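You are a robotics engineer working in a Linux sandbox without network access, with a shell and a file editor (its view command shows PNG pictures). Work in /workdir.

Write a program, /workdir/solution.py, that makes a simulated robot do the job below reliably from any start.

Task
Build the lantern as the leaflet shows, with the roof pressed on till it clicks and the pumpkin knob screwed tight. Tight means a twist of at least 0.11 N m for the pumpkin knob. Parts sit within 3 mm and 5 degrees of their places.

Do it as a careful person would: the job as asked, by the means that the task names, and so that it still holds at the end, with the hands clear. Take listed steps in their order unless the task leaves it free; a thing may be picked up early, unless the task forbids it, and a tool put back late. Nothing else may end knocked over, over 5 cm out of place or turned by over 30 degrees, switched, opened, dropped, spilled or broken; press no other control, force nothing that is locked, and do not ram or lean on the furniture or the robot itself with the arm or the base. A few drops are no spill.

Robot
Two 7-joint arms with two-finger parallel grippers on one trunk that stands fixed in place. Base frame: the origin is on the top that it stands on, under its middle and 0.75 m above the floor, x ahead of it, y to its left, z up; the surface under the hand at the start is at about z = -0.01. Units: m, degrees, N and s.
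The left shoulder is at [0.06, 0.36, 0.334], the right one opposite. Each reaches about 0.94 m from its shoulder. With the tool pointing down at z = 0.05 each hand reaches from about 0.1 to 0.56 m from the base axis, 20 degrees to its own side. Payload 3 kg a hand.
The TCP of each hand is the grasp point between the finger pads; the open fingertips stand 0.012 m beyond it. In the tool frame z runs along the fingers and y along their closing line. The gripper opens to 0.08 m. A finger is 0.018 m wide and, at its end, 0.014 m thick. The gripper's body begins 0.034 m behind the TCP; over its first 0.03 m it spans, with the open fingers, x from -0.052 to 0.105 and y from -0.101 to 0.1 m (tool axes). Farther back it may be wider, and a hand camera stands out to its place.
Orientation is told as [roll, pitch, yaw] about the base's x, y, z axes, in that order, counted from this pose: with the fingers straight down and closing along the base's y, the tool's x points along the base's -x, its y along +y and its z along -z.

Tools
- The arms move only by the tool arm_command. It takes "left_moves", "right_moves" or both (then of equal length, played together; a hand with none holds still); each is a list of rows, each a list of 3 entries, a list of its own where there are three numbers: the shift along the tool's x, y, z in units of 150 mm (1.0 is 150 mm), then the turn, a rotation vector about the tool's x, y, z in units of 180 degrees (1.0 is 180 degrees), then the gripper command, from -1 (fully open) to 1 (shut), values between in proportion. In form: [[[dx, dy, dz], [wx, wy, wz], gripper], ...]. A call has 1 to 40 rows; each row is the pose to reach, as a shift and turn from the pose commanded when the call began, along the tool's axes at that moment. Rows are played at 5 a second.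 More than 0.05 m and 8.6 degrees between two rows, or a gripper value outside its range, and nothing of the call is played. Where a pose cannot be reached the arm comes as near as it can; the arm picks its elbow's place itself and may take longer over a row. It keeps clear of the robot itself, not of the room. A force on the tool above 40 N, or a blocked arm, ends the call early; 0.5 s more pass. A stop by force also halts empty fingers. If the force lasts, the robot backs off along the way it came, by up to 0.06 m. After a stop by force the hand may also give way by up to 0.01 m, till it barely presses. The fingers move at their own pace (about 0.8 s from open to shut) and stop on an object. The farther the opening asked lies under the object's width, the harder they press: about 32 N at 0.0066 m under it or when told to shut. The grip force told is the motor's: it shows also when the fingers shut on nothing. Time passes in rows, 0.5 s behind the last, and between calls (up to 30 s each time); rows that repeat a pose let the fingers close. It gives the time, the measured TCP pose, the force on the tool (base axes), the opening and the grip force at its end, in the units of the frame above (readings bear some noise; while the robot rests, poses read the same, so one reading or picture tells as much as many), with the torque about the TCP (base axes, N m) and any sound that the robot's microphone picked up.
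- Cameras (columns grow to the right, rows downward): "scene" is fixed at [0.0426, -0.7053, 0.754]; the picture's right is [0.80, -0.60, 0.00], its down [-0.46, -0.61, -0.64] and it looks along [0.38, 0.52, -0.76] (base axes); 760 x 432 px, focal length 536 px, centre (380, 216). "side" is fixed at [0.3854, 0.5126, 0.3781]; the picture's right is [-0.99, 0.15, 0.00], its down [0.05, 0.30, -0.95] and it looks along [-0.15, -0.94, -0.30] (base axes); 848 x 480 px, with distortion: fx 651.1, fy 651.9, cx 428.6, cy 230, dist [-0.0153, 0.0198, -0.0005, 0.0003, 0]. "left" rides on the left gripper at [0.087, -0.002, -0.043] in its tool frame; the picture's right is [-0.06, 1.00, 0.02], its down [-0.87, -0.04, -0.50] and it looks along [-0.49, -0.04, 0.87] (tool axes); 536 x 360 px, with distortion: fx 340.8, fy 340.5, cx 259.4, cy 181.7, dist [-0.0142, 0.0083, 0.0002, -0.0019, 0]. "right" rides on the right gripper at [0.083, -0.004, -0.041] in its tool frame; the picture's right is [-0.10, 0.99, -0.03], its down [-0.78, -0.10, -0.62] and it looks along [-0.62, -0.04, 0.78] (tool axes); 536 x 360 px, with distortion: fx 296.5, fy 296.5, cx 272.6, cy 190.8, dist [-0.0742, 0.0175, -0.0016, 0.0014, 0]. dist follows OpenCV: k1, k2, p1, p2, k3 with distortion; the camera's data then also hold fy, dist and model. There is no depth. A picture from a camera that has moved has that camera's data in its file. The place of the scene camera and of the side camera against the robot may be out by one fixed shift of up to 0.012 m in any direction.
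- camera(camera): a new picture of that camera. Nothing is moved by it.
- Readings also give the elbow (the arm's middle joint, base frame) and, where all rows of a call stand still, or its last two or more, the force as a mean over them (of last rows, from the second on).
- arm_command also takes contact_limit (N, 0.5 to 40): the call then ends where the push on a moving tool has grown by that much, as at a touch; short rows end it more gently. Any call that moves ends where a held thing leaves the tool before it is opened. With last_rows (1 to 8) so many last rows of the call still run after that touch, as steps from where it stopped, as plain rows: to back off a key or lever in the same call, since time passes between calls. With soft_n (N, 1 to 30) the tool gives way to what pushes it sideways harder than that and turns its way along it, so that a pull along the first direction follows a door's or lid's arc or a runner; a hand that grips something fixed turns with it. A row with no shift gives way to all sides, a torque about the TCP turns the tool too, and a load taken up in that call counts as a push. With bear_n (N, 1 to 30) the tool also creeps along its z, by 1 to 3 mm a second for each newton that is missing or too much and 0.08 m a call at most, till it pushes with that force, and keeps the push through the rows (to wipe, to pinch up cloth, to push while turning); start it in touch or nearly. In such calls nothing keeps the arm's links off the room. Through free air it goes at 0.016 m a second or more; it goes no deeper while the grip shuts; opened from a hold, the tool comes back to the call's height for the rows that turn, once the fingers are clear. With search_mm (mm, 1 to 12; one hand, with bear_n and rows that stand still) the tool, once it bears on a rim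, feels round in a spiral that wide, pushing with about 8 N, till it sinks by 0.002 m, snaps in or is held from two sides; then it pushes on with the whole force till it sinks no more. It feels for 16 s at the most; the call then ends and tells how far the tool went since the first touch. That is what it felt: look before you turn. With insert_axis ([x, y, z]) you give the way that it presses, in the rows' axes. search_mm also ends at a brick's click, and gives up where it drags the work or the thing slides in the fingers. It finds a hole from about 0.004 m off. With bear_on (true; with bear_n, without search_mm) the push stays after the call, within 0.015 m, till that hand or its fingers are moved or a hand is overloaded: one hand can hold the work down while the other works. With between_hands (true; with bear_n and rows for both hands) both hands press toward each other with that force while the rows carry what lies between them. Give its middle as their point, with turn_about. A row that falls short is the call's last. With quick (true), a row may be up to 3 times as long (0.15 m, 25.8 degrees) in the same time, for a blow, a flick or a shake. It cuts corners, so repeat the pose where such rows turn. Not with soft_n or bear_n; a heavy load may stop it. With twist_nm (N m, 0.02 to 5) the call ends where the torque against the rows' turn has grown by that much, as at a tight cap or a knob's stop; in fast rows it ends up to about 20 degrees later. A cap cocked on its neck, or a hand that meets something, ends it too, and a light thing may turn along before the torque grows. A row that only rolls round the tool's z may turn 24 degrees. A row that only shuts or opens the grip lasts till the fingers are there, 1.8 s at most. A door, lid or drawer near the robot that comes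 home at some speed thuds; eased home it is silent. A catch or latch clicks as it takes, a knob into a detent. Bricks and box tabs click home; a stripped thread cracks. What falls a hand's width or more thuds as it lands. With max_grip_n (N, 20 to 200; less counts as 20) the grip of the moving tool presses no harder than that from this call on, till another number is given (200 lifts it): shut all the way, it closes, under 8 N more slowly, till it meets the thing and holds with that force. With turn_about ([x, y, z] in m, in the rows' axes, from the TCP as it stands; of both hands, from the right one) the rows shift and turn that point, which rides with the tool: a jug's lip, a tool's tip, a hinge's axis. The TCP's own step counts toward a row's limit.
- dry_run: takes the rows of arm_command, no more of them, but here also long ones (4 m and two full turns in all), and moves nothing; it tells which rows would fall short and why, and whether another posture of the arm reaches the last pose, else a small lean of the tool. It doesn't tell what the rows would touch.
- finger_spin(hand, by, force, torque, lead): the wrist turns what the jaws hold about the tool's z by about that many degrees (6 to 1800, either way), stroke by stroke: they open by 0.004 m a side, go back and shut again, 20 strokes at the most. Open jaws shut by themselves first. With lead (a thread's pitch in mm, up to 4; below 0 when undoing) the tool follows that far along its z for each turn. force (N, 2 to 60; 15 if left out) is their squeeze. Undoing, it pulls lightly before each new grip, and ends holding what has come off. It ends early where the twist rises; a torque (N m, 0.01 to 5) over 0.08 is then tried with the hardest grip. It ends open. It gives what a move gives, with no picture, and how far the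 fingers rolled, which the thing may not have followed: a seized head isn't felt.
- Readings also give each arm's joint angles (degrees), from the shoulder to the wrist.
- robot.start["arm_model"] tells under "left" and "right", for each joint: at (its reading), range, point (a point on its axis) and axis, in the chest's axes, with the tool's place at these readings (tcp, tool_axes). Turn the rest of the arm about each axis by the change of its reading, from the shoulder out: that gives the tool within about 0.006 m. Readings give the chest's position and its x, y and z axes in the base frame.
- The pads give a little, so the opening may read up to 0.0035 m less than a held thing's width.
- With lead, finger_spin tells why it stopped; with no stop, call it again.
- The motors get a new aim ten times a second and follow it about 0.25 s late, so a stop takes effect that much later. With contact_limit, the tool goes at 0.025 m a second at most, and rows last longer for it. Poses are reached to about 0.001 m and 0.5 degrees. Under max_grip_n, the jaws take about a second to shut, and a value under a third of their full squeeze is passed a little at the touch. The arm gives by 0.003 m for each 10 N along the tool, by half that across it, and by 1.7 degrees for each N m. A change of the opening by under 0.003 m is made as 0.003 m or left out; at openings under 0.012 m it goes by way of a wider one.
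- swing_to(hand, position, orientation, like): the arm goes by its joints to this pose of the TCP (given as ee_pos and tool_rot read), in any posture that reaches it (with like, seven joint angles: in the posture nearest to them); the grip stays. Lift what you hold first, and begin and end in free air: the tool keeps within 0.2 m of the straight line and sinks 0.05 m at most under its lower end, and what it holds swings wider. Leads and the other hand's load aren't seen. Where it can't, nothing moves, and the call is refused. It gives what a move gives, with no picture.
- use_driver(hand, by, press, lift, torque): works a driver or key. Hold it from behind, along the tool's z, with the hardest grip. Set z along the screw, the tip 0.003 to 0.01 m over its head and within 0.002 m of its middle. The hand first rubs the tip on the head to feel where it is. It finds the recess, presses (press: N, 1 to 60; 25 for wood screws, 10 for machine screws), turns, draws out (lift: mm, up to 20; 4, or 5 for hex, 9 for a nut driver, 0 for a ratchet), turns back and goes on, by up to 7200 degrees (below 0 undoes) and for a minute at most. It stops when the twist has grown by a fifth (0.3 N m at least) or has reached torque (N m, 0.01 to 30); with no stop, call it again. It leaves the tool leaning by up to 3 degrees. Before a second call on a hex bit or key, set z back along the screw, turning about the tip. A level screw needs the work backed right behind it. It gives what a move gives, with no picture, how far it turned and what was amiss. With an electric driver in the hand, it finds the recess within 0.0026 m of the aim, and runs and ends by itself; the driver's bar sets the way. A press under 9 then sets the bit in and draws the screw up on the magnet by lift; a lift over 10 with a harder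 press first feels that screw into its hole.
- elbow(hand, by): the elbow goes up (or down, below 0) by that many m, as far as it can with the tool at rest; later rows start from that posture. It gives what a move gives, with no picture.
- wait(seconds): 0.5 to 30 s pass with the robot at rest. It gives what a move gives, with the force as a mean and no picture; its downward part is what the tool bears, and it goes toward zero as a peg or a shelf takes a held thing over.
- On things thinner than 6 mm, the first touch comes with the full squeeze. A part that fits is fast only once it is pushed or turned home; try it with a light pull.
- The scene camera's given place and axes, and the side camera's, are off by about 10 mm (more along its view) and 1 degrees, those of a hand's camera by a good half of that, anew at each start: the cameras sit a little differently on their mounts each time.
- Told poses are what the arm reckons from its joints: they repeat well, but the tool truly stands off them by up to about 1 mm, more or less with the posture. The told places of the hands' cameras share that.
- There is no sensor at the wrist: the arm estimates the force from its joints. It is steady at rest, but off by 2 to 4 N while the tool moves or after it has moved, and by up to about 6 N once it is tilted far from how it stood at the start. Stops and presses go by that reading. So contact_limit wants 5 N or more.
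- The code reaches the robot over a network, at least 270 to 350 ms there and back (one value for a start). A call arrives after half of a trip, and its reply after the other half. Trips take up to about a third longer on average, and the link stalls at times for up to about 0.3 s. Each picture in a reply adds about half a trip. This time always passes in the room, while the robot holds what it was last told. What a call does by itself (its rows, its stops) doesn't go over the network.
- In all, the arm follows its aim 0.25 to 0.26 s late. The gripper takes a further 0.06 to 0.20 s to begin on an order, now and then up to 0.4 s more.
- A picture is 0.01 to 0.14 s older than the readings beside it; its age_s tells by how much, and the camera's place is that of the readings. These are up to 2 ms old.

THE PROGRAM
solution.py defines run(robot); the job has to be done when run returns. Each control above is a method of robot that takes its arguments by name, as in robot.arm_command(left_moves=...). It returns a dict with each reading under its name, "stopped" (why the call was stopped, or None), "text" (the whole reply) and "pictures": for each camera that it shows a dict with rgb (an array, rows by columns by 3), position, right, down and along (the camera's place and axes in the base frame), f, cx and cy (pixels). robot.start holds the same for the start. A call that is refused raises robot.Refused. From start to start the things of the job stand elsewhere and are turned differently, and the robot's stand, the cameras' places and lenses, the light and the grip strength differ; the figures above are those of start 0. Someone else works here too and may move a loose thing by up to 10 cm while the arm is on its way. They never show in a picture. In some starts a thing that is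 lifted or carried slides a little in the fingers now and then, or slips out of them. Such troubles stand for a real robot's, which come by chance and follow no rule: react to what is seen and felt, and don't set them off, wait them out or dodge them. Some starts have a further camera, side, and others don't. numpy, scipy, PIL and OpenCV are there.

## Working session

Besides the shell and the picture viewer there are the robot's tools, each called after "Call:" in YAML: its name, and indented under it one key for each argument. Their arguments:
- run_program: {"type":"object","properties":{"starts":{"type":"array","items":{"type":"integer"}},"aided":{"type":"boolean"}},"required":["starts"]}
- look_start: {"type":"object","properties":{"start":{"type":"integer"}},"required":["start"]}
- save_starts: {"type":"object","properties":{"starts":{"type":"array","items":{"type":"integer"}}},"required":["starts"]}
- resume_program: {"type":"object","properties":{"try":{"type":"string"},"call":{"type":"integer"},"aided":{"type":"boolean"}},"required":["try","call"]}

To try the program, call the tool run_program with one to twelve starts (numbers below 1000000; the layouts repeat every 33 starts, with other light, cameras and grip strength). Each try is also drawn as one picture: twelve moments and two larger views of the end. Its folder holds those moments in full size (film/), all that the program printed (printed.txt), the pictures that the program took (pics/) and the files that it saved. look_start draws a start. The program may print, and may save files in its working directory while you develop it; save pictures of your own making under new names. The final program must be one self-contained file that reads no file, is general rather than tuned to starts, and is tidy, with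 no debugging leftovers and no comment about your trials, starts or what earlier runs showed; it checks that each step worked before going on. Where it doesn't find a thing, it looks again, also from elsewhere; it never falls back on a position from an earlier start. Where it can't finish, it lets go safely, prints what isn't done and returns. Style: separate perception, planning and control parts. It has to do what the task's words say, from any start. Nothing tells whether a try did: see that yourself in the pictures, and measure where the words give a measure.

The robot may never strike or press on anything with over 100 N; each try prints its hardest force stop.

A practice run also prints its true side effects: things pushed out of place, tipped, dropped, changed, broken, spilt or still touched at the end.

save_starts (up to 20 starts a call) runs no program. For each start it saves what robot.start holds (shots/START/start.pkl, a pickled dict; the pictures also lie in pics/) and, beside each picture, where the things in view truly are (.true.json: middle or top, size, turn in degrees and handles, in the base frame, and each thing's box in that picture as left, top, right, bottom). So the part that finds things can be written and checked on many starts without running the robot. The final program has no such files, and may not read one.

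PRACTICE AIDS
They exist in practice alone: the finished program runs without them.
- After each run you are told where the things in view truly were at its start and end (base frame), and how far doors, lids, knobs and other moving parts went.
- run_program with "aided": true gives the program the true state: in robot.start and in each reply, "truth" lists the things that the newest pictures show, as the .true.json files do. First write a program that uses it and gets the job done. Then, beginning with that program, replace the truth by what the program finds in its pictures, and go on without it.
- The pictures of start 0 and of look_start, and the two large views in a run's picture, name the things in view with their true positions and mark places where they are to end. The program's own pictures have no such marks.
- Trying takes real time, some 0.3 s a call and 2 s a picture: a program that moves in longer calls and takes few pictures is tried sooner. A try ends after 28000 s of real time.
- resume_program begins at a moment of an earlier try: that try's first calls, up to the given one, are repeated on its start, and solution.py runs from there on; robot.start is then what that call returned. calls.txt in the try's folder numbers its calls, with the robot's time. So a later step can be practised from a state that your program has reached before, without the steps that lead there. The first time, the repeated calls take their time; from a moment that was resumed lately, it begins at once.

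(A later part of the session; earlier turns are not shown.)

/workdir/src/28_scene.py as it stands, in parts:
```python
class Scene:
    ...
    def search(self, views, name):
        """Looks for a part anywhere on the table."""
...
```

View /workdir/v/a.png

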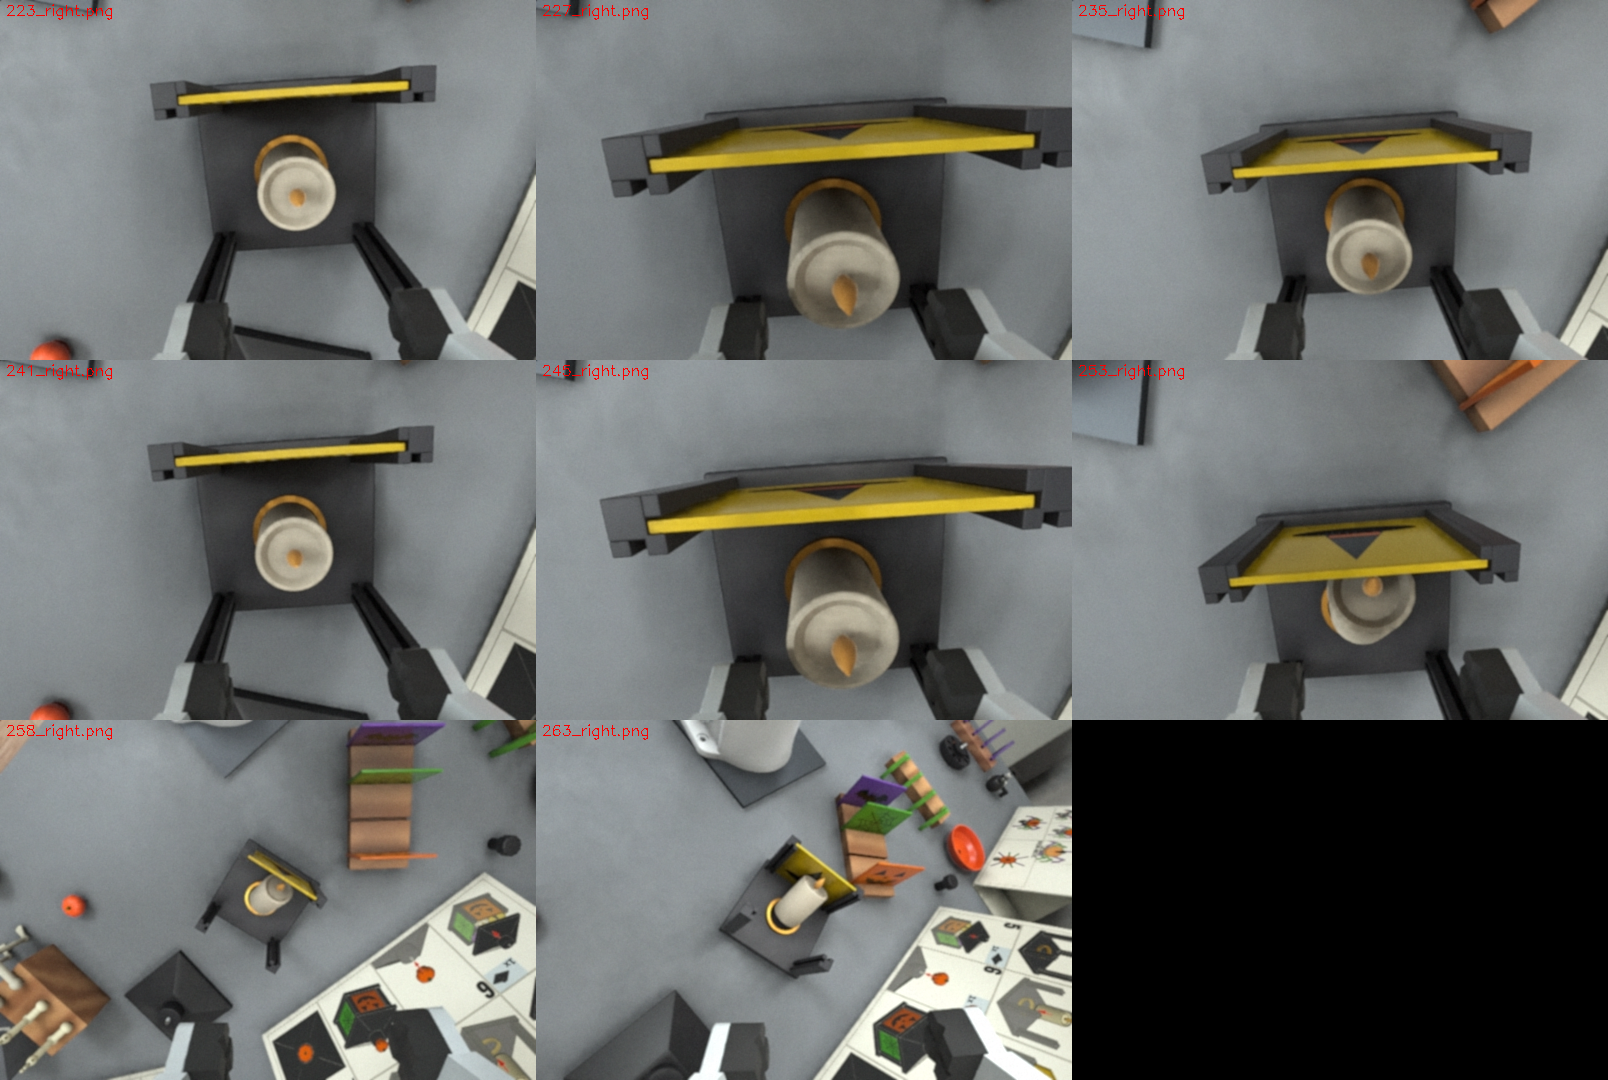

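```bash
cd /workdir && cat src/28_scene.py src/22_belief.py
```

```text
class Scene:
    """What is known about the table: where the parts are and what else stands there."""

    STANCE = spread(0.5, 0.5, 0.5, 0.08, 0.08, 0.08)
    GRIP = spread(0.5, 0.1, 0.5, 0.15, 0.5, 0.15)
    CLOSE, FAR = (12, 8, 5, 3, 2, 2), (30, 22, 15, 10, 6, 3, 2, 2)  # how far a fit looks for edges, in pixels

    def __init__(self):
        self.belief, self.stances, self.serial = Belief(), {}, itertools.count()
        self.clutter, self.mapped, self.homes, self.fallen = np.zeros((0, 4)), False, {}, set()
        self.missing = [name for name in CUES if name not in PANES]
        self.excuse, self.caution, self.held_width = 0.0, 1.0, 0.0
        self.belief.put("table", None, pose((0, 0, -0.005)), spread(0, 0, 8))
        for hand in HANDS:
            self.belief.put(hand, None, pose(), spread(4, 4, 5, 0.5, 0.5, 0.5))

    def level(self):
        return self.belief.place("table")[2, 3]

    def seat(self, name):
        return self.belief.place(SEATS[name][0]) @ SEATS[name][1]

    def place(self, name):
        """The part's pose; a pane that leans in the holder gives way, and counts as upright."""
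        place = self.belief.place(name)
        if self.belief.parents[name] != "holder":
            return place
        pivot = (0.005 + 0.03 * ramp(lean_of(place), 5 * DEG, 11 * DEG)) * UP
        return upright(*apply(place, pivot) - pivot, yaw_of(place))

    def free_slots(self):
        """The places in the holder where no pane stands."""
        taken = np.array([self.belief.poses[pane][1, 3] for pane in self.belief.children("holder")])
        return [self.belief.place("holder") @ slot for slot in HOLDER_SLOTS if all(abs(taken - slot[1, 3]) > 0.01)]

    def base_of(self, name):
        """The thing on the table that carries the part, or the part itself."""
        return self.belief.chain(name)[1]

    def held(self, hand):
        """The part in this hand, if any."""
        holds = hand in self.stances and self.belief.parents.get("grip") == self.stances[hand][0]
        return self.belief.children("grip")[0] if holds else None

    def grasp(self, name):
        """The tool's pose in the frame of the part that it holds."""
        return inverse(self.belief.poses["grip"] @ self.belief.poses[name])

    def stand(self, hand, q, told):
        """Notes a hand's posture. The error of its told pose changes as far as the posture does."""
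        belief, node = self.belief, next(self.serial)
        if hand in self.stances:
            old, old_q, old_told = self.stances[hand]
            share = np.exp(-np.linalg.norm(q - old_q) / (200 * DEG) - 0.01)
            kept = blend(pose(), inverse(old_told) @ belief.poses[old], share)
            belief.put(node, None, told @ kept, self.STANCE * np.sqrt(1 - share ** 2))
            belief.inherit(node, old, share)
            belief.parents = {child: node if parent == old else parent for child, parent in belief.parents.items()}
        else:
            belief.put(node, None, told, self.STANCE)
        self.stances[hand] = node, q, told
        return node

    def play(self, name):
        return play(name, self.belief.parents[name], self.belief.poses[name])

    def take(self, hand, name, grasp, width):
        self.belief.put("grip", self.stances[hand][0], pose(), self.GRIP)
        self.belief.put(name, "grip", inverse(grasp), np.zeros(6))
        self.fallen -= {name} - {"knob"}  # how a round knob sits in the fingers cannot be seen well enough
        self.held_width = width
        self.unsettle(name)

    def leave(self, name, parent, local):
        """Notes that the part now stands on the table or in another part."""
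        if self.belief.parents[name] == "grip":
            self.belief.drop("grip")
        self.belief.put(name, parent, local, play(name, parent, local) / (1 + 2 * (parent == "roof")))

    def miss(self, name):
        """Notes that the thing that carries the part has to be found again. A knob that has moved may have tipped."""
        if self.belief.parents[name] != "grip" and self.base_of(name) not in self.missing:
            self.missing.append(self.base_of(name))
            self.fallen |= {self.base_of(name)} & {"knob"}

    def lose(self, name):
        """Notes that the part may have fallen."""
        self.leave(name, "table", pose(self.belief.place(name)[:3, 3] * (1, 1, 0)))
        self.fallen.add(name)
        self.miss(name)

    def unsettle(self, name, scale=1.0):
        """Allows for the part to have slipped in the fingers or to have been nudged."""
        parent = self.belief.parents[name]
        if parent == "grip":
            wobble = 3 * (self.held_width != WIDTHS[name])
            self.belief.loosen("grip", scale * spread(2, 0, 2, wobble, 0.3 if name == "knob" else 3))
            self.belief.loosen(name, scale * spread(0, 0, 0, yaw=4 * (name == "roof")))
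        else:
            self.belief.loosen(self.base_of(name), scale * 0.3 * self.play(self.base_of(name)))
            if parent != "table":
                self.belief.loosen(name, min(scale, 1) * self.play(name))

    def _second_guesses(self, doubtful):
        """Beliefs from which to look again for these parts, and how far. A held part may have slid down."""
        for name in doubtful:
            self.unsettle(name, 3)
        guesses = [(self.belief.copy(), self.FAR)]
        for sag in (0.007, 0.014, 0.021) * any(self.belief.parents[name] == "grip" for name in doubtful):
            prior = self.belief.copy()
            prior.poses["grip"] = prior.poses["grip"] @ pose(prior.place("grip")[2, :3] * (-sag, 0, -sag))
            guesses.append((prior, self.CLOSE))
        return guesses

    def update(self, views, names):
        """Takes in the views. Returns those of the named parts, and of their bases, that should show but do not."""
        parents, guesses, trials, handicap = self.belief.parents, [(self.belief.copy(), self.CLOSE)], [], 0
        bases = [self.base_of(name) for name in names if parents[name] != "grip"]
        for prior, reaches in guesses:
            belief, tally = fit(prior, views, prior.parts(), reaches)
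            DEBUG("update", views, belief, tally, names)
            shown = [part for part, counts in tally.items() if counts[:, 1].sum() > 20]
            sought = [part for part in (*bases, *names) if part in shown or part in bases and part in names]
            merit = sum(support(tally[part]) for part in sought) - handicap
            trials.append((merit, prior, reaches, belief, tally, shown, sought))
            doubtful = [part for part in dict.fromkeys(sought) if support(tally[part]) < CONFIRMED]
            if doubtful and not handicap:
                handicap = 0.07 + 5 / max(20, *(tally[part][:, 1].sum() for part in doubtful))
                guesses += self._second_guesses(doubtful)
        _, prior, reaches, self.belief, tally, shown, sought = max(trials, key=lambda trial: trial[0])
        confirmed = [part for part, counts in tally.items()
                     if support(counts, max(self.excuse, 0.7 * (parents[part] != "table"))) > STILL_THERE]
        if set(shown) - set(confirmed):
            self.belief = fit(prior, views, confirmed, reaches)[0]
        DEBUG("chosen", views, self.belief)
        return [part for part in sought if part not in confirmed]

    def lower(self, name, depth):
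        """Notes that the part should have sunk by that much."""
        self.belief.poses[name] = shifted(self.belief.poses[name], -depth * UP)
        self.belief.loosen(name, np.pad((0.2, 0.2, 0.7), (0, 3)) * depth)

    def turned_along(self, views, angle):
        """Follows the frame, which may have turned clockwise by up to that angle. Returns how far it did."""
        self.age()
        before, trials = self.belief.poses["frame"], []
        group = [part for part in self.belief.parts() if "frame" in self.belief.chain(part)]
        for guess in np.arange(0, max(angle - 8 * DEG, -85 * DEG), -8 * DEG):
            prior = self.belief.copy()
            prior.poses["frame"] = before @ pose(rot=turn(2, guess))
            prior.loosen("frame", 0.3 * self.play("frame"))
            belief, tally = fit(prior, views, group, self.CLOSE)
            trials.append((support(np.vstack(list(tally.values()))), belief))
            DEBUG("update", views, belief, tally, [])
            if trials[-1][0] > 0.62:
                break
        self.belief = max(trials, key=lambda trial: trial[0])[1]
        return wrap(yaw_of(inverse(before) @ self.belief.poses["frame"]), np.pi / 2)

    def age(self):
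        """Lets old measurements fade, so that an error in them does not last."""
        belief, current = self.belief, [stance[0] for stance in self.stances.values()]
        for node in [node for node in belief.poses if isinstance(node, int) and node not in current]:
            belief.drop(node)
        for part in belief.children("table"):
            belief.loosen(part, 0.015 * self.play(part))
        for pane in belief.children("holder"):
            belief.loosen(pane, 0.25 * IN_HOLDER)

    def search(self, views, name):
        """Looks for a part anywhere on the table."""
        belief = find(self.belief, views, name, name in self.fallen)
        if belief:
            dragged = self.belief.place(name)[:3, 3] - self.homes[name] if name in self.homes else 0
            self.belief, self.homes[name] = belief, belief.place(name)[:3, 3] - dragged
            self.missing = [thing for thing in self.missing if thing != name]
        return belief is not None

    def dare_more(self):
        """Stops counting the next most doubtful class of clutter as an obstacle."""
        self.caution = max(self.caution - 0.7, 0)

    def obstacles(self, without=(), wary=False):
        """Points on everything, but for the given nodes and what they carry; if wary, also on what is only guessed."""
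        parts = [part for part in self.belief.parts() if not set(self.belief.chain(part)) & set(without)]
        return np.vstack([self.clutter[self.clutter[:, 3] <= max(self.caution, wary), :3]]
                         + [apply(self.place(part), SHAPES[part].skin) for part in parts])


def spread(x, y, z, roll=0.0, pitch=0.0, yaw=0.0):
    """The doubt about a pose in its own axes, from millimetres and degrees."""
    return np.array([x * MM, y * MM, z * MM, roll * DEG, pitch * DEG, yaw * DEG])


class Belief:
    """Uncertain poses, each given in its parent's frame, with their joint covariance.

    Its nodes are the table, the parts, each hand's camera mount (named as the hand)
    and the stances: where a tool truly stood when a picture was taken.
    """

    def __init__(self, poses=(), parents=(), cov=np.zeros((0, 0))):
        self.poses, self.parents, self.cov = dict(poses), dict(parents), cov.copy()

    def copy(self):
        return Belief(self.poses, self.parents, self.cov)

    def parts(self):
        return [node for node in self.poses if node in SHAPES]

    def rows(self, node):
        return 6 * list(self.poses).index(node) + np.arange(6)

    def put(self, node, parent, local, doubt):
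        if node in self.poses:
            self.drop(node)
        self.poses[node], self.parents[node] = local, parent
        self.cov = np.pad(self.cov, (0, 6))
        self.loosen(node, doubt)

    def drop(self, node):
        rows = self.rows(node)
        self.cov = np.delete(np.delete(self.cov, rows, 0), rows, 1)
        del self.poses[node], self.parents[node]

    def loosen(self, node, doubt):
        rows = self.rows(node)
        self.cov[rows, rows] += doubt ** 2

    def inherit(self, node, source, share):
        """Lets a share of the source's error be part of the node's error too."""
        self.cov[self.rows(node)] += share * self.cov[self.rows(source)]
        self.cov[:, self.rows(node)] += share * self.cov[:, self.rows(source)]

    def chain(self, node):
        return [] if node is None else self.chain(self.parents[node]) + [node]

    def children(self, node):
        return [part for part in self.parts() if self.parents[part] == node]

    def place(self, node):
        parent = self.parents[node]
        return self.poses[node] if parent is None else self.place(parent) @ self.poses[node]

    def places(self):
        return {part: self.place(part) for part in self.parts()}

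    def camera(self, view):
        return self.poses[view.stance] @ view.bracket @ self.poses[view.hand]


def visible_outline(belief, view, name, spacing=4):
    """A part's colour borders as the view should show them, in the part's frame."""
    shape, place, camera = SHAPES[name], belief.place(name), belief.camera(view)
    eye = apply(inverse(place), camera[:3, 3])
    pixel = np.linalg.norm(eye - shape.middle) / view.lens[0, 0]
    others = [(SHAPES[part], inverse(there) @ place) for part, there in belief.places().items() if part != name]
    points, outward, colours = shape.outline(eye, spacing * pixel, 1.5 * pixel, others)
    shown = view.project(camera, apply(place, points))[1]
    return points[shown], outward[shown], colours[shown]


def in_view(belief, view, name):
    shape = SHAPES[name]
    corners = np.array(list(itertools.product(*zip(shape.low, shape.middle, shape.high))))
    return view.project(belief.camera(view), apply(belief.place(name), corners))[1].mean()


def edge_terms(belief, view, name, outline, reach):
    """What the view shows at each border point, and the slope of its misfit in pixels along the state."""
    place, camera = belief.place(name), belief.camera(view)
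    points, outward = apply(place, outline[0]), outline[1] @ place[:3, :3].T
    seen, normal = apply(inverse(camera), points), (outward @ camera[:3, :3])[:, :2]
    borders = view.borders(view.project(camera, points)[0], unit(normal), outline[2], reach)
    slopes = np.zeros((len(points), len(belief.cov)))
    movers = [(node, belief.place(node), 1) for node in belief.chain(name)]
    for node, frame, sign in movers + [(view.stance, belief.poses[view.stance], -1), (view.hand, camera, -1)]:
        along = outward @ frame[:3, :3]
        slopes[:, belief.rows(node)] += sign * np.hstack([along, np.cross(apply(inverse(frame), points), along)])
    return *borders, slopes * (view.lens[0, 0] / seen[:, 2] / np.linalg.norm(normal, axis=1))[:, None]


def fit(prior, views, names, reaches=(8, 5, 3, 2, 2)):
    """Moves the belief until the parts' outlines lie on the edges in the views.

    Returns the new belief and, for each part, an array with a row for each view: the numbers of
    border points that were confirmed, that were looked for, and that showed the colour but no edge.
    """
    belief, size = prior.copy(), len(prior.cov)
    step = np.zeros(size)
    for count, reach in enumerate(reaches):
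        if count in (0, len(reaches) - 2):
            outlines = {(k, name): visible_outline(belief, view, name)
                        for k, view in enumerate(views) for name in names if in_view(belief, view, name)}
        stiffness, pull = np.zeros((size, size)), np.zeros(size)
        tally = {name: np.zeros((len(views), 3)) for name in names}
        for (k, name), outline in outlines.items():
            if len(outline[0]):
                misfit, confidence, filled, slopes = edge_terms(belief, views[k], name, outline, reach)
                met = (confidence > 0.15) & (abs(misfit) < 1.3)
                tally[name][k] = met.sum(), len(met), (filled & ~met).sum()
                weight = confidence / (1 + (4 * misfit / reach) ** 2)
                if belief.parents[name] == "table":
                    weight[outline[0][:, 2] < MM] *= 0.2  # the contact shadow blurs a part's foot
                weight /= 0.5 + weight.sum() / 80  # errors along one outline are not independent
                stiffness += slopes.T @ (slopes * weight[:, None])
                pull += slopes.T @ (weight * misfit)
        belief.cov = np.linalg.solve(np.eye(size) + prior.cov @ stiffness, prior.cov)
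        step = belief.cov @ (pull + stiffness @ step)
        belief.poses = {node: local @ nudge(move)
                        for (node, local), move in zip(prior.poses.items(), step.reshape(-1, 6))}
    belief.cov = (belief.cov + belief.cov.T) / 2
    return belief, tally


def support(counts, excuse=0.0):
    """The share of an outline that was confirmed; a handful of points counts for little.

    Shadow, gloss or a backdrop of the same colour can hide an edge: that much of such points is excused.
    """
    confirmed, sought, edgeless = np.reshape(counts, (-1, 3)).sum(0)
    return confirmed / (sought - excuse * edgeless + 5)
```

```bash
cd /workdir && cat src/24_search.py src/25_fallen.py
```

```text
# What gives a part away from afar: colours, the height at which they show, and their patch's size.
CUES = {"frame": ((GOLD, 0.02, 0.016), (BLACK, 0.014, 0.035)),
        "holder": tuple((colour, 0.055, 0.06) for colour in PANES.values()),
        "roof": ((BLACK, 0.015, 0.035),), "candle": ((CREAM, 0.035, 0.014),), "knob": ((ORANGE, 0.013, 0.011),),
        **{name: ((colour, 0.02, 0.03),) for name, colour in PANES.items()}}
SYMMETRY = {"frame": 4, "roof": 4, "candle": 24, "knob": 24, "holder": 2, **dict.fromkeys(PANES, 2)}
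IN_HOLDER = spread(1.5, 0.7, 0.7, 5, 0.3, 0.7)
SEATED = spread(0.5, 0.5, 3, 0.7, 0.7, 0.5)
CONFIRMED, STILL_THERE = 0.55, 0.42  # shares of an outline: to find a part, and to keep it


def play(name, parent, local):
    """The doubt about a part at rest: it is small for the ways in which its support holds it."""
    if parent != "table":
        return IN_HOLDER if parent == "holder" else SEATED
    up = abs(local[2, :3])
    flat = up.max() > np.cos(0.3 * DEG) and apply(local, SHAPES[name].skin)[:, 2].min() < 0.002
    doubt = spread(*(6 - 5.8 * up), *(6 * up)) if flat else spread(6, 6, 6, 8, 8, 8)
    return doubt * (1, 1, 1, 1, 1, SYMMETRY[name] < 24)


def table_grid(corners, cell, z):
    xs, ys = (np.arange(low, high, cell) for low, high in np.transpose(corners))
    return np.stack(np.meshgrid(xs, ys, [z], indexing="ij"), -1)[:, :, 0]


def colour_at(belief, views, colour, points):
    """How much the points show the colour, as a mean over the views that see them."""
    total, count = np.zeros((2,) + points.shape[:-1])
    for view in views:
        pixels, shown = view.project(belief.camera(view), points)
        if shown.any():
            total[shown] += likeness(colour, view.colours(pixels[shown]))
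            count += shown
    return total / np.maximum(count, min(2, len(views)))


def likely_spots(belief, views, name, count, cell=0.005):
    """The places on the table that have the most of the part's colours in a patch of its size."""
    grid = table_grid(TABLE, cell, belief.place("table")[2, 3])
    cue = 1.0
    for colour, height, size in CUES[name]:
        like = colour_at(belief, views, colour, grid + height * UP)
        patch, around = (ndimage.gaussian_filter(like, k * size / cell) for k in (1, 1.8))
        cue = cue * np.maximum(patch - around, 0.1 * patch)
    peaks = (cue == ndimage.maximum_filter(cue, 9)) & (cue > 0.1 ** len(CUES[name]) * cue.max())
    return grid[peaks][np.argsort(-cue[peaks])[:count]]


def nearest_views(belief, views, spot, count):
    """The views that show the place best."""
    ring = spot + turn(2, np.arange(8) * np.pi / 4) @ (0.04, 0, 0.03)
    merit = np.array([view.project(belief.camera(view), ring)[1].mean() ** 2
                      / np.linalg.norm(belief.camera(view)[:3, 3] - spot) for view in views])
    return [views[k] for k in np.argsort(-merit)[:count] if merit[k] > 0]


def best_overlay(belief, views, shape, guesses):
    """The guessed pose, and shift of it, whose outline best divides the shape's colours from others."""
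    span = 0.35 * shape.radius + 0.005
    shifts = table_grid([(-span, -span), (span, span)], span / 6.5, 0.0).reshape(-1, 3)
    scores = np.zeros((len(guesses), len(shifts)))
    for (k, guess), view in itertools.product(enumerate(guesses), views):
        camera = belief.camera(view)
        rim = span / 8
        points, outward, colours = shape.outline(apply(inverse(guess), camera[:3, 3]), shape.radius / 8, rim)
        sides = apply(guess, [points - rim * outward, points + rim * outward])
        pixels, shown = view.project(camera, np.swapaxes(sides, 0, 1)[:, :, None] + shifts)
        like = likenesses(colours, view.colours(pixels))
        scores[k] += ((like[:, 0] - like[:, 1]) * shown.all(1)).mean(0)
    k, shift = np.unravel_index(scores.argmax(), scores.shape)
    return shifted(guesses[k], shifts[shift])


def fill_holder(belief, views, panes):
    """Puts each pane into the holder's slot that shows its colour."""
    upper_half = np.array(list(itertools.product(np.linspace(-0.04, 0.04, 7), (-0.003, 0.003), (0.06, 0.072))))
    spots = np.array([apply(belief.place("holder") @ slot, upper_half) for slot in HOLDER_SLOTS])
    match = np.array([colour_at(belief, views, PANES[pane], spots).mean(1) for pane in panes])
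    for pane, slot in zip(panes, linear_sum_assignment(-match)[1]):
        belief.put(pane, "holder", HOLDER_SLOTS[slot], IN_HOLDER)


def group_of(belief, name):
    """The part with all that it carries: their names, and one shape for them."""
    if name not in belief.poses:
        return ([name, *PANES], FULL_HOLDER) if name == "holder" else ([name], SHAPES[name])
    group, back = [part for part in belief.parts() if name in belief.chain(part)], inverse(belief.place(name))
    return group, Shape(*(Solid(solid.colour, apply(back @ belief.place(part), solid.corners))
                          for part in group for solid in SHAPES[part].solids))


def standing_guesses(prior, views, name):
    """Poses in which the part, with all that it carries, may stand upright on the table."""
    group, shape = group_of(prior, name)
    spots, yaws = likely_spots(prior, views, name, 10), np.arange(0, 2 * np.pi / SYMMETRY[name], 15 * DEG)
    if name in prior.poses and len(group) > 1:
        spots = prior.place(name)[:3, 3] + table_grid([(-0.1, -0.1), (0.11, 0.11)], 0.066, 0.0).reshape(-1, 3)
        yaws = yaw_of(prior.place(name)) + np.arange(-3, 4) * 15 * DEG
    taken = [prior.place(part)[:3, 3] for part in prior.children("table") if part != name]
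    for spot in spots:
        near = nearest_views(prior, views, spot, 3)
        if near and all(np.linalg.norm(spot - place) > 0.03 for place in taken):
            yield best_overlay(prior, near, shape, pose(spot, turn(2, yaws)))


def put_to_test(prior, views, name, parent, guess):
    """Fits the part from a guessed pose. Returns the share of its outline that is confirmed, and the belief."""
    belief, local = prior.copy(), inverse(prior.place(parent)) @ guess
    near = nearest_views(prior, views, guess[:3, 3], 5)
    belief.put(name, parent, local, play(name, parent, local))
    if name == "holder" and name not in prior.poses:
        fill_holder(belief, near or views, list(PANES))
    elif name == "holder":
        for pane in belief.children(name):
            belief.loosen(pane, IN_HOLDER)
    belief, tally = fit(belief, near, group_of(prior, name)[0], (10, 7, 4, 2, 2))
    shown = any(in_view(belief, view, name) > 0.75 for view in near)
    return shown * np.mean([support(counts) for counts in tally.values() if counts.any()] or [0]), belief


def find(prior, views, name, fallen):
    """Searches the table for a part. Returns the belief with it, or None."""
    found = list(fallen_trials(prior, views, name)) if fallen else []
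    if not fallen or name in ("candle", "roof"):
        found += [put_to_test(prior, views, name, "table", guess) for guess in standing_guesses(prior, views, name)]
    share, belief = max(found, key=lambda entry: entry[0], default=(0, None))
    DEBUG("find", name, [entry[0] for entry in found])
    return belief if share > CONFIRMED else None


def unexplained_colour(belief, view, name):
    """Two maps at half size: how much a pixel speaks for or against the part, and the depth of the other parts."""
    camera, pixels = belief.camera(view), view.grid(2)
    rgb, eye = view.colours(pixels), camera[:3, 3]
    ends = eye + unit(view.rays(camera, pixels)).reshape(-1, 3)
    depths, colours = np.stack([SHAPES[part].first_hit(apply(inverse(place), eye), apply(inverse(place), ends))
                                for part, place in belief.places().items() if part != name], 1)
    explained = np.isfinite(depths.min(0)) * likenesses(np.choose(depths.argmin(0), colours), rgb.reshape(-1, 3))
    like = likeness(SHAPES[name].solids[0].colour, rgb)
    like = np.maximum(like, ndimage.binary_fill_holes(like > 0.4)) * (1 - 0.6 * explained.reshape(like.shape))
    return (like - 0.4).astype(np.float32), depths.min(0).reshape(like.shape).astype(np.float32)


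def best_cover(belief, maps, solid, spot, rng, count=400):
    """The pose near the spot, in any attitude, in which the solid covers its colour best in the maps of the views."""
    points, normals = solid.patches(160, rng)
    middles, rots = np.tile(spot + 0.02 * UP, (count, 1)), rot_exp(rng.normal(0, 3, (count, 3)))
    for scatter in np.geomspace(1, 0.04, 16):
        fresh = scatter * rng.random((count, 1))
        middles = middles + rng.normal(0, 0.03, (count, 3)) * fresh
        rots = rot_exp(rng.normal(0, 0.7, (count, 3)) * fresh) @ rots
        middles[:, 2] = np.maximum(middles[:, 2], spot[2] - ((solid.corners - solid.middle) @ rots[:, 2].T).min(0))
        surface, scores = middles[:, None] + (points - solid.middle) @ np.swapaxes(rots, 1, 2), np.zeros(count)
        for view, (gain, depth) in maps.items():
            camera = belief.camera(view)
            (pixels, shown), sight = view.project(camera, surface), camera[:3, 3] - surface
            shown &= sample(depth, pixels / 2, cv2.INTER_NEAREST) > np.linalg.norm(sight, axis=-1)
            scores += (sample(gain, pixels / 2) * shown * (unit(sight) @ rots * normals).sum(-1).clip(0)).sum(1)
        fittest = np.argsort(-scores)[np.arange(count) // 6]
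        middles, rots = middles[fittest], rots[fittest]
    return pose(middles[0], rots[0]) @ pose(-solid.middle)


def turned_over(name, place, axis, angle):
    middle = SHAPES[name].solids[0].middle
    return place @ pose(middle, turn(axis, angle)) @ pose(-middle)


def laid_down(name, place, top, level=0.0):
    """The part turned about its middle until that direction points up, and lowered to the level."""
    middle = SHAPES[name].solids[0].middle
    rot = rot_exp(unit(np.cross(top, UP)) * np.arccos(np.clip(top[2], -1, 1))) @ place[:3, :3]
    flat = pose(apply(place, middle), rot) @ pose(-middle)
    return shifted(flat, (level - apply(flat, SHAPES[name].skin)[:, 2].min()) * UP)


def at_rest(name, place, level):
    """The nearest pose in which the part lies still on the table."""
    tops = (turn(1, KNOB_LEANS) @ UP if name == "knob" else np.vstack([np.eye(3), -np.eye(3)])) @ place[:3, :3].T
    return laid_down(name, place, tops[tops[:, 2].argmax()], level)


def stem_direction(belief, views, middle):
    """Where the knob's stem points: to a spot greener than any blend of orange and grey, away from its dark bore."""
    ways = unit(np.random.default_rng(0).normal(size=(3000, 3)))
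    scores = np.zeros(len(ways))
    for view in views:
        camera = belief.camera(view)
        pixels, shown = view.project(camera, middle + np.multiply.outer((0.014, -0.013), ways))
        (stem, bore), sight = view.colours(pixels), camera[:3, 3] - middle
        orange, facing = np.median(stem, axis=0), ways @ unit(sight)
        green = ramp(unit(stem) @ unit(np.cross((1, 1, 1), orange)), 0.025, 0.12)
        dark = ramp(bore[:, 0] / orange[0], 0.8, 0.4) * ramp(unit(bore) @ unit(orange), 0.88, 0.95)
        scores += shown.all(0) * ((ramp(facing, -0.3, 0.1) + 0.1 * (1 + facing)) * (green - 0.1)
                                  + ramp(-facing, 0.2, 0.5) * (dark - 0.1)) / (sight @ sight)
    steady = ramp(abs(np.arccos(ways[:, 2:]) - KNOB_LEANS).min(1), 20 * DEG, 8 * DEG)
    return unit(ways[np.argsort(-scores * (1 + 2 * steady))[:10]].mean(0))


def sorted_out(belief, views, name, place):
    """Of the poses with this outline, the one that the part's markings speak for. A round part gets its y level."""
    if name == "knob":
        middle = SHAPES[name].solids[0].middle
        there = apply(place, middle)
        place = looking(there, there + stem_direction(belief, views, there), place[:3, 1]) @ pose(-middle)
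    if SYMMETRY[name] == 24:
        return place @ pose(rot=turn(2, np.arctan2(place[2, 1], place[2, 0])))
    if name not in PANES:
        return place
    spots = np.array([(side * MOTIFS[name][0], 0, MOTIFS[name][1]) for side in (-1, 1)])

    def brightness(guess):
        seen = [view.project(belief.camera(view), apply(guess, spots)) for view in views]
        return np.mean([view.colours(pixels).max(-1) * shown + 0.5 * ~shown
                        for view, (pixels, shown) in zip(views, seen)])

    guesses = place, turned_over(name, place, 1, np.pi)
    return min(guesses, key=lambda guess: brightness(guess) - 0.15 * guess[2, 2] ** 3)


def fallen_trials(prior, views, name):
    """Tests where a fallen part may be: in its seat, back in the holder, lying flat, or propped up anyhow."""
    rng, level = np.random.default_rng(len(views)), prior.place("table")[2, 3]
    others = [prior.poses[pane] for pane in prior.children("holder") if pane != name]
    slots = [slot for slot in HOLDER_SLOTS if name in PANES and all(gap(slot, there)[0] > 0.02 for there in others)]
    niches = [(parent, prior.place(parent) @ local) for parent, local in [SEATS[name]] + [("holder", s) for s in slots]]

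    def in_niches(guess):
        for parent, niche in niches:
            if gap(guess, niche)[0] < 0.012 and lean_of(guess) < 15 * DEG:
                share, belief = put_to_test(prior, views, name, parent, guess)
                yield 1.2 * share * (gap(belief.place(name), niche)[0] < 0.012), belief

    for parent, niche in niches:
        for lean in (0, -4, 4, -8, 8) if parent == "holder" else (0,):
            yield from in_niches(niche @ pose(rot=turn(0, lean * DEG)))
    maps, guesses = {view: unexplained_colour(prior, view, name) for view in views}, [prior.place(name)]
    for spot in likely_spots(prior, views, name, 5):
        near = nearest_views(prior, views, spot, 4)
        cover = best_cover(prior, {view: maps[view] for view in near}, SHAPES[name].solids[0], spot, rng)
        guesses += [cover, turned_over(name, cover, 1, np.pi / 2 if name in PANES else np.pi)]
    for guess in guesses:
        near = nearest_views(prior, views, apply(guess, SHAPES[name].middle) * (1, 1, 0), 4)
        share, belief = put_to_test(prior, near, name, "table", guess)
        foot = apply(belief.place(name), SHAPES[name].skin)[:, 2].min() - level
        if share > STILL_THERE and -0.008 < foot < (0.025 if name == "knob" else TALLEST):
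            place = sorted_out(belief, near, name, belief.place(name))
            share, belief = put_to_test(prior, near, name, "table", place)
            yield 0.9 * share, belief
            yield put_to_test(prior, near, name, "table", at_rest(name, place, level))
            yield from in_niches(place)
```

```bash
cd /workdir && cat src/42_mover.py src/12_parts.py; cat lib2.py
```

```text
class Mover:
    """Brings the arms from posture to posture, clear of the things and of each other."""

    def __init__(self, rig, scene, planner):
        self.rig, self.scene, self.planner = rig, scene, planner
        self.rng = np.random.default_rng(0)

    def note(self, hand):
        self.scene.stand(hand, self.rig.joints(hand), self.rig.tool(hand))

    def space(self, hand, wary=False):
        for side in filter(self.scene.held, HANDS):
            self.note(side)
        return self.planner.space(hand, self.rig.width(hand), self.rig.joints(other(hand)), wary=wary)

    def draw_back(self, hand):
        """Takes the hand up or back in a straight line, if that gives it more room."""
        rig, space, here = self.rig, self.space(hand), self.rig.aim[hand]
        slanted = turn(2, np.arange(8) * np.pi / 4) @ unit(np.array([1.0, 0, 1]))
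        ways, lengths = np.vstack([UP, unit(UP - here[:3, 2]), -here[:3, 2], slanted]), np.arange(13) * 0.01
        tools = shifted(here, ways[:, None] * lengths[:, None]).reshape(-1, 4, 4)
        q, reached = space.arm.follow(np.tile(rig.joints(hand), (len(tools), 1)), tools)
        room = space.swing_room(q).reshape(len(ways), -1)
        fine = (reached & (space.arm.margin(q) > DEG) & (q[:, 3] < -30 * DEG)).reshape(room.shape)
        fine = np.cumprod(fine & (room > min(room[0, 0] - 0.004, 0.01)), axis=1) > 0
        merit = np.minimum(room, 0.03) - 0.02 * lengths
        merit[-len(slanted):] -= 0.008
        best = np.where(fine, merit, -1).argmax()
        if best % len(lengths) and "left the" in (rig.go(hand, tools[best], hold=0) or ""):
            raise Setback(f"the {hand} hand has lost its load")

    def _route(self, hand, goal, avoided):
        """A way for the arm. Even where it works with less caution, it swings clear of doubtful places if it can."""
        space, task = self.space(hand), (self.rig.joints(hand), goal, self.rng, avoided)
        return self.scene.caution < 1 and space.route(*task, self.space(hand, True)) or space.route(*task)

    def _swing(self, hand, goal):
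        rig, avoided = self.rig, []
        while abs(goal - rig.joints(hand)).max() > DEG:
            self.draw_back(hand)
            route = self._route(hand, goal, avoided) if len(avoided) < 3 else None
            if route is None:
                return False
            avoided.append(rig.swing(hand, route))
            if avoided[-1] is None:
                break
        return True

    def park(self, hand, other_postures):
        """Rests the arm where it leaves room for these postures of the other."""
        parks = self.planner.resting_postures(hand, self.rig.joints(hand), other_postures)
        return any(self._swing(hand, q) for q in parks[self.space(hand).swing_room(parks) > 0.015][:3])

    def travel(self, hand, postures):
        """Swings to the first of the postures, with the other arm clear of them all."""
        rig, neighbour = self.rig, other(hand)
        for attempt in range(3):
            if attempt == 2:
                self.park(hand, np.vstack([rig.joints(neighbour), self.planner.parks[neighbour]]))
            if attempt:
                clear = self.park(neighbour, np.vstack([postures, rig.joints(hand)]))
            else:
                clear = self.planner.room_between(hand, postures, rig.joints(neighbour)[None])[0] > 0.06
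            if clear and self._swing(hand, postures[0]):
                return
        self.planner.refused[hand] += list(rig.arms[hand].tool(postures[[0, -1]]))
        raise NoWay(f"the {hand} arm finds no way")

    def visit(self, hand, postures):
        """Swings to the first of the postures to which there is a way, while the other arm stays."""
        return any(self._swing(hand, q) for q in postures)


class Watcher:
    """Points the hands' cameras at things and passes the pictures on to the scene."""

    def __init__(self, mover):
        self.mover, self.rig, self.scene, self.planner = mover, mover.rig, mover.scene, mover.planner
        self.sweeps = 0

    def views(self, *hands):
        rig, views = self.rig, []
        rig.rest()
        for hand in hands:
            picture, bracket = rig.picture(hand), rig.arms[hand].bracket
            stance = self.scene.stand(hand, rig.joints(hand), camera_pose(picture) @ inverse(bracket))
            views.append(View(picture, hand, stance, bracket, rig.balls(), self.scene.belief.places()))
        return views

    def look(self, hands, *names):
        """Measures the parts afresh. Returns those that are not where they should be."""
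        views = self.views(*hands)
        self.scene.age()
        return self.scene.update(views, names)

    def sweep(self):
        """Pictures of the whole table from above."""
        views, phase = [], self.sweeps
        self.sweeps += 1
        for hand, order in (("right", 1), ("left", -1)):
            if not self.scene.held(hand):
                tools = survey_poses(self.rig.arms[hand], phase)[::order, None]
                costs, postures = self.planner.space(hand, 0.08).reach(tools)
                for track in postures[np.isfinite(costs)]:
                    with suppress(NoWay):
                        self.mover.travel(hand, track)
                        views += self.views(hand)
        return views

    def survey(self):
        """Finds all that is missing and maps what else stands on the table."""
        scene, views = self.scene, self.sweep()
        needed = [name for name in scene.belief.children("table") if name != "holder" or scene.belief.children(name)]
        for name in scene.update(views, needed):
            scene.miss(name)
        for name in list(scene.missing):
            scene.search(views, name)
        if scene.missing:
            scene.fallen |= set(scene.missing) & set(SEATS) & set(scene.homes)
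            raise Setback("not found: " + ", ".join(scene.missing))
        scene.update(views, [])
        bodies = np.vstack([TRUNK] + [balls for arm in self.rig.arms.values()
                                     for balls in (arm.foot, np.insert(arm.plate - 0.01 * UP, 3, 0, axis=1))])
        if not any(map(scene.held, HANDS)):
            scene.clutter, scene.mapped = map_clutter(scene.belief, views, bodies, self.mover.rng), True
        scene.age()

    def aim(self, hand, targets, distance, wish, other_postures=()):
        """Brings the hand's camera to where it sees the targets; the other arm stays. Tells whether it could."""
        others = np.array([*other_postures, self.rig.joints(other(hand))])
        postures = self.planner.viewpoints(hand, self.rig.joints(hand), others, targets, distance, wish)
        return self.mover.visit(hand, postures)

    def circle(self, name, distance):
        """Searches round a thing's last place, from above and from the sides. Tells whether it was found."""
        scene, rig, views, used = self.scene, self.rig, [], [-UP]
        last = apply(scene.belief.place(name), SHAPES[name].middle)
        targets = last + turn(2, np.arange(4) * np.pi / 2) @ (1, 0, 0.4) * 0.14 * distance
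        hands = sorted((hand for hand in HANDS if not scene.held(hand)),
                       key=lambda hand: np.linalg.norm(rig.tool(hand)[:3, 3] - last))

        def wish(outward):
            return 6 * (1 - outward[:, 2]) + 6 * ramp((outward @ np.transpose(used)).max(1), 0.8, 1)

        for hand in (hands[0], hands[0], hands[-1], hands[-1]):
            self.mover.park(other(hand), rig.joints(hand)[None])
            if self.aim(hand, targets, distance, wish):
                views += self.views(hand)
                used.append(unit(scene.belief.camera(views[-1])[:3, 3] - last))
                if len(views) > 1 and scene.search(views, name):
                    return True
        return False

    def relocate(self, name):
        """Finds a thing again that has moved. One that may have fallen over gets a closer look too."""
        scene = self.scene
        for thorough in (False, True):
            if thorough or not self.circle(name, 0.36):
                scene.miss(name)
                self.survey()
            if name not in scene.fallen or self.circle(name, 0.16 + SHAPES[name].radius):
                break
        if name not in PANES and lean_of(scene.belief.place(name)) < 3 * DEG:
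            scene.fallen.discard(name)


BLACK, GLOSSY, STEEL, ORANGE, YELLOW, GREEN, PURPLE, CREAM, GOLD, WOOD, VIVID = range(11)
FLOOR, RING_TOP, POST_TOP, SLOT, ROOF_SEAT = 0.014, 0.0205, 0.092, 0.048, 0.085
ROOF_TOP, BOSS_TOP, STUD_TOP = 0.033, 0.0534, 0.062
PANE_HALF, PANE_TOP = 0.0445, 0.077
HOLDER_SLOTS = [pose((0, y, 0.007)) for y in (-0.069, -0.023, 0.023, 0.069)]

# In the leaflet's order, which also runs clockwise round the frame as seen from above.
PANES = {"yellow pane": YELLOW, "purple pane": PURPLE, "green pane": GREEN, "orange pane": ORANGE}

KNOB_LEANS = np.array([0, 69, 142]) * DEG  # it comes to rest on its foot, on its side or on its stem
WIDTHS = {"candle": 0.038, "roof": 0.035, "knob": 0.03, **dict.fromkeys(PANES, 0.003)}  # where the fingers go

# A dark spot of each pane's picture, as (x, z), where a pane that is upside down would be clear.
# The cobweb looks the same both ways up.
MOTIFS = {"yellow pane": (0.02, 0.021), "purple pane": (0.019, 0.047),
          "green pane": (0, PANE_TOP / 2), "orange pane": (0.004, 0.019)}

# Where each part belongs, in the order of the work: (the part that takes it, its pose there).
SEATS = {"candle": ("frame", pose(FLOOR * UP)),
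         **{name: ("frame", pose(rot=turn(2, -k * np.pi / 2)) @ pose((0, SLOT, FLOOR)))
            for k, name in enumerate(PANES)},
         "roof": ("frame", pose(ROOF_SEAT * UP)), "knob": ("roof", pose(BOSS_TOP * UP))}


def frame_shape():
    solids = [squared(BLACK, [(0.058, 0), (0.058, FLOOR - MM), (0.057, FLOOR)]),
              turned(GOLD, [(0.0235, RING_TOP - 0.3 * MM), (0.0235, RING_TOP)], 48),
              turned(BLACK, [(0.0195, RING_TOP), (0.0195, RING_TOP + 0.01 * MM)], 48)]
    post, inner, rib, wall = (0.045, 0.055), (0.0415, 0.046), (0.0415, 0.051), (0.05, 0.055)
    solids += [block(BLACK, xs, ys, (FLOOR, POST_TOP - 0.3 * MM), yaw) for yaw in np.arange(4) * np.pi / 2
               for xs, ys in ((post, post), (inner, inner), (rib, wall), (wall, rib))]
    return Shape(*solids)


SHAPES = {
    "frame": frame_shape(),
    "holder": Shape(block(WOOD, (-0.04, 0.04), (-0.088, 0.088), (0, 0.018))),
    "roof": Shape(squared(GLOSSY, [(0.061, 0), (0.061, 0.0095), (0.02, ROOF_TOP)]),
                  turned(GLOSSY, [(0.0178, ROOF_TOP), (0.0178, BOSS_TOP - 0.002), (0.0162, BOSS_TOP)]),
                  turned(STEEL, [(0.0025, BOSS_TOP), (0.0025, STUD_TOP)], 16)),
    "candle": Shape(turned(CREAM, [(0.019, 0), (0.019, 0.055)], 48),
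                    turned(GOLD, [(0.002, 0.053), (0.0045, 0.06), (0.0007, 0.071)], 12)),
    "knob": Shape(turned(ORANGE, [(0.0157 * np.cos(a), 0.013 + 0.012 * np.sin(a))
                                  for a in np.linspace(-1.2, 1.2, 9)], 24),
                  turned(ORANGE, [(0.0098, 0), (0.0098, 0.006)], 24),
                  turned(GREEN, [(0.0026, 0.022), (0.0021, 0.029)], 12)),
    **{name: Shape(block(colour, (-PANE_HALF, PANE_HALF), (-0.0015, 0.0015), (0, PANE_TOP), gloss=16 * DEG))
       for name, colour in PANES.items()},
}
FULL_HOLDER = Shape(Solid(VIVID, SHAPES["holder"].solids[0].corners),
                    *(Solid(VIVID, apply(slot, SHAPES["green pane"].solids[0].corners)) for slot in HOLDER_SLOTS))


import glob,json,pickle,sys,time
exec(''.join(open(f).read() for f in sorted(glob.glob('/workdir/src/*.py')))); exec(open('/workdir/exp/res.py').read())
np.set_printoptions(suppress=True,linewidth=200,precision=3)
def DEBUG(*a): pass
def state(d,call):
    L=pickle.load(open(f'/workdir/runs/{d}/log.pkl','rb')); F,S=pickle.load(open(f'/workdir/runs/{d}/fits.pkl','rb'))
    arms={h:Arm(h,L[0][2]) for h in HANDS}; sc=Scene(); restore(sc,[s for s in S if s[0]<=call][-1][2]); return L,sc,Planner(arms,sc)
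def planmap(sc,marks=()):
    im=np.full((480,900,3),255,np.uint8)
    def px(p): return int((0.5-p[1])*600),int((0.7-p[0])*600)
    for c in sc.clutter[np.argsort(-sc.clutter[:,3])]: cv2.circle(im,px(c),2,(0,0,0) if c[3]==0 else (0,160,255) if c[3]<0.5 else (200,200,120),-1)
    for part in sc.belief.parts():
        for p in apply(sc.place(part),SHAPES[part].skin): cv2.circle(im,px(p),1,(0,160,0),-1)
    for m in marks: cv2.circle(im,px(m),8,(0,0,255),2)
    for y in (.36,-.36): cv2.circle(im,px((.06,y)),48,(255,0,0),1)
    return im
```

```bash
cd /workdir && cat > t42.py <<'EOF'
import glob,re,numpy as np,collections
runs=[]
for d in sorted(glob.glob('runs/04[0-8]_*')):
    txt=open(d+'/printed.txt').read()
    if 'STEP yellow' not in txt or 'STEP roof' not in txt: continue
    seg=txt[txt.index('STEP yellow'):txt.index('STEP roof')].split('\n')
    sup=[];prev=False
    for l in seg:
        if l.startswith('  update'):
            m=re.search(r'candle=([\d/~+]+)',l)
            if m and not prev:
                c=np.array([list(map(int,re.split('[/~]',x))) for x in m.group(1).split('+')]).sum(0)
                if c[1]>20: sup.append((c[0]/(c[1]-.7*c[2]+5),c[1]))
            prev=True
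        else: prev=False
    s=np.array(sup); bad=s[:,0]<=.42; run=best=0
    for b in bad: run=run+1 if b else 0; best=max(best,run)
    runs.append((d[5:],len(s),int(bad.sum()),best,np.percentile(s[:,0],[5,50]).round(2).tolist()))
print(len(runs),collections.Counter(r[3] for r in runs))
for r in runs:
    if r[2]: print(r)
print(np.median([r[4] for r in runs],0))
# drags of the frame
for d in sorted(glob.glob('runs/0[34]*_*')):
    txt=open(d+'/printed.txt').read()
    if 'STEP yellow' not in txt: continue
    seg=txt[txt.index('STEP yellow'):]
    h=re.findall(r"PLAN shove \[\('\w+', '(candle|roof)', ([\d.]+)",seg)
    if h: print(d[5:],h)
EOF
python3 t42.py | cut -c1-150 | head -90
```

```text
48 Counter({0: 41, 1: 6, 2: 1})
('041_start115', 30, 1, 1, [0.55, 0.79])
('041_start142', 35, 1, 1, [0.69, 0.77])
('041_start86', 34, 1, 1, [0.59, 0.82])
('042_start134', 34, 1, 1, [0.68, 0.78])
('042_start145', 35, 1, 1, [0.79, 0.85])
('042_start175', 38, 2, 2, [0.71, 0.84])
('047_start248', 31, 1, 1, [0.67, 0.82])
[0.68 0.82]
```

```bash
cd /workdir && for d in runs/0[234]*_*; do awk '/STEP yellow/{f=1} f&&/PLAN shove/' $d/printed.txt | grep -v "'knob'" | cut -c1-90 | sed "s|^|${d#runs/}|"; done | tail -50
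```

```text
036_start14  PLAN shove [('left', 'purple', 0.7, 3, [0.0, 0.0, 65.0], [0.0, 0.0, -1.0], [-72, 32, 0, 
036_start16  PLAN shove [('right', 'orange', 2.6, 3, [28.0, 0.0, 65.0], [-0.5, 0.0, -0.9], [78, 22, 0
036_start20  PLAN shove [('left', 'orange', 3.3, 3, [-28.0, 0.0, 65.0], [0.3, -0.0, -0.9], [-70, 20, 
036_start6  PLAN shove [('right', 'purple', 1.5, 0, [-26.0, 4.0, 19.0], [-0.0, 0.3, 0.9], [-20, 3, -
037_start16  PLAN shove [('right', 'orange', 2.6, 3, [28.0, 0.0, 65.0], [-0.5, 0.0, -0.9], [78, 22, -
037_start20  PLAN shove [('left', 'orange', 3.2, 3, [-28.0, 0.0, 65.0], [0.3, -0.0, -0.9], [-70, 20, 
037_start49  PLAN shove [('right', 'orange', 2.5, 3, [28.0, 0.0, 65.0], [-0.5, 0.0, -0.9], [78, 22, -
037_start53  PLAN shove [('left', 'orange', 3.2, 3, [-28.0, 0.0, 65.0], [0.3, -0.0, -0.9], [-70, 20, 
041_start115  PLAN shove [('right', 'orange', 2.5, 3, [28.0, 0.0, 65.0], [-0.5, 0.0, -0.9], [78, 21, 0
041_start119  PLAN shove [('left', 'orange', 3.3, 3, [-28.0, 0.0, 65.0], [0.3, -0.0, -0.9], [-70, 21, 
041_start49  PLAN shove [('right', 'orange', 2.5, 3, [28.0, 0.0, 65.0], [-0.5, 0.0, -0.9], [78, 22, 0
041_start53  PLAN shove [('left', 'orange', 3.3, 3, [-28.0, 0.0, 65.0], [0.3, -0.0, -0.9], [-70, 20, 
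041_start82  PLAN shove [('right', 'orange', 2.7, 3, [28.0, 0.0, 65.0], [-0.5, 0.0, -0.9], [77, 22, 0
041_start86  PLAN shove [('left', 'orange', 3.4, 3, [-28.0, 0.0, 65.0], [0.3, -0.0, -0.9], [-70, 21, 
042_start135  PLAN shove [('left', 'orange', 2.9, 3, [1.0, -0.0, 71.0], [-0.2, 0.0, -1.0], [-63, 65, -
042_start148  PLAN shove [('right', 'orange', 2.4, 3, [28.0, 0.0, 65.0], [-0.5, 0.0, -0.9], [78, 22, -
042_start152  PLAN shove [('left', 'orange', 3.0, 3, [-28.0, 0.0, 65.0], [0.3, -0.0, -0.9], [-70, 20, 
042_start181  PLAN shove [('right', 'orange', 2.4, 3, [28.0, 0.0, 65.0], [-0.5, 0.0, -0.9], [78, 21, -
042_start214  PLAN shove [('right', 'orange', 2.6, 3, [28.0, 0.0, 65.0], [-0.5, 0.0, -0.9], [78, 22, 0
047_start243  PLAN shove [('left', 'purple', 0.8, 3, [0.0, 0.0, 65.0], [0.0, 0.0, -1.0], [-70, 33, 0, 
047_start245  PLAN shove [('left', 'purple', 0.8, 3, [0.0, 0.0, 65.0], [0.0, 0.0, -1.0], [-72, 32, 0, 
047_start247  PLAN shove [('right', 'orange', 2.5, 3, [28.0, 0.0, 65.0], [-0.5, 0.0, -0.9], [78, 22, 0
047_start254  PLAN shove [('left', 'yellow', 1.2, 3, [0.0, 0.0, 65.0], [-0.2, 0.0, -1.0], [-64, 64, -1
048_start255  PLAN shove [('right', 'orange', 2.6, 3, [0.0, 0.0, 65.0], [0.0, 0.0, -1.0], [68, 35, -74
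048_start255  PLAN shove [('left', 'yellow', 1.0, 3, [0.0, 0.0, 65.0], [0.0, 0.0, -1.0], [-76, 39, 5, 
048_start260  PLAN shove [('left', 'purple', 0.8, 3, [0.0, 0.0, 65.0], [0.0, 0.0, -1.0], [-67, 23, -9,
048_start260  PLAN shove [('left', 'purple', 0.6, 3, [0.0, 0.0, 65.0], [0.0, 0.0, -1.0], [-64, 20, -13
048_start260  PLAN shove [('left', 'green', 0.7, 3, [0.0, 0.0, 65.0], [0.0, 0.0, -1.0], [-79, 27, 0, -
048_start260  PLAN shove [('left', 'purple', 0.6, 3, [0.0, 0.0, 65.0], [0.0, 0.0, -1.0], [-60, 20, -17
048_start260  PLAN shove [('left', 'purple', 0.9, 3, [0.0, 0.0, 65.0], [0.0, 0.0, -1.0], [-62, 20, -15
048_start269  PLAN shove [('left', 'yellow', 0.7, 3, [0.0, 0.0, 65.0], [0.0, 0.0, -1.0], [-73, 25, 0, 
048_start276  PLAN shove [('left', 'purple', 0.5, 3, [0.0, 0.0, 65.0], [0.0, 0.0, -1.0], [-70, 31, 0, 
048_start280  PLAN shove [('right', 'orange', 2.4, 3, [28.0, 0.0, 65.0], [-0.5, 0.0, -0.9], [78, 22, 0
```

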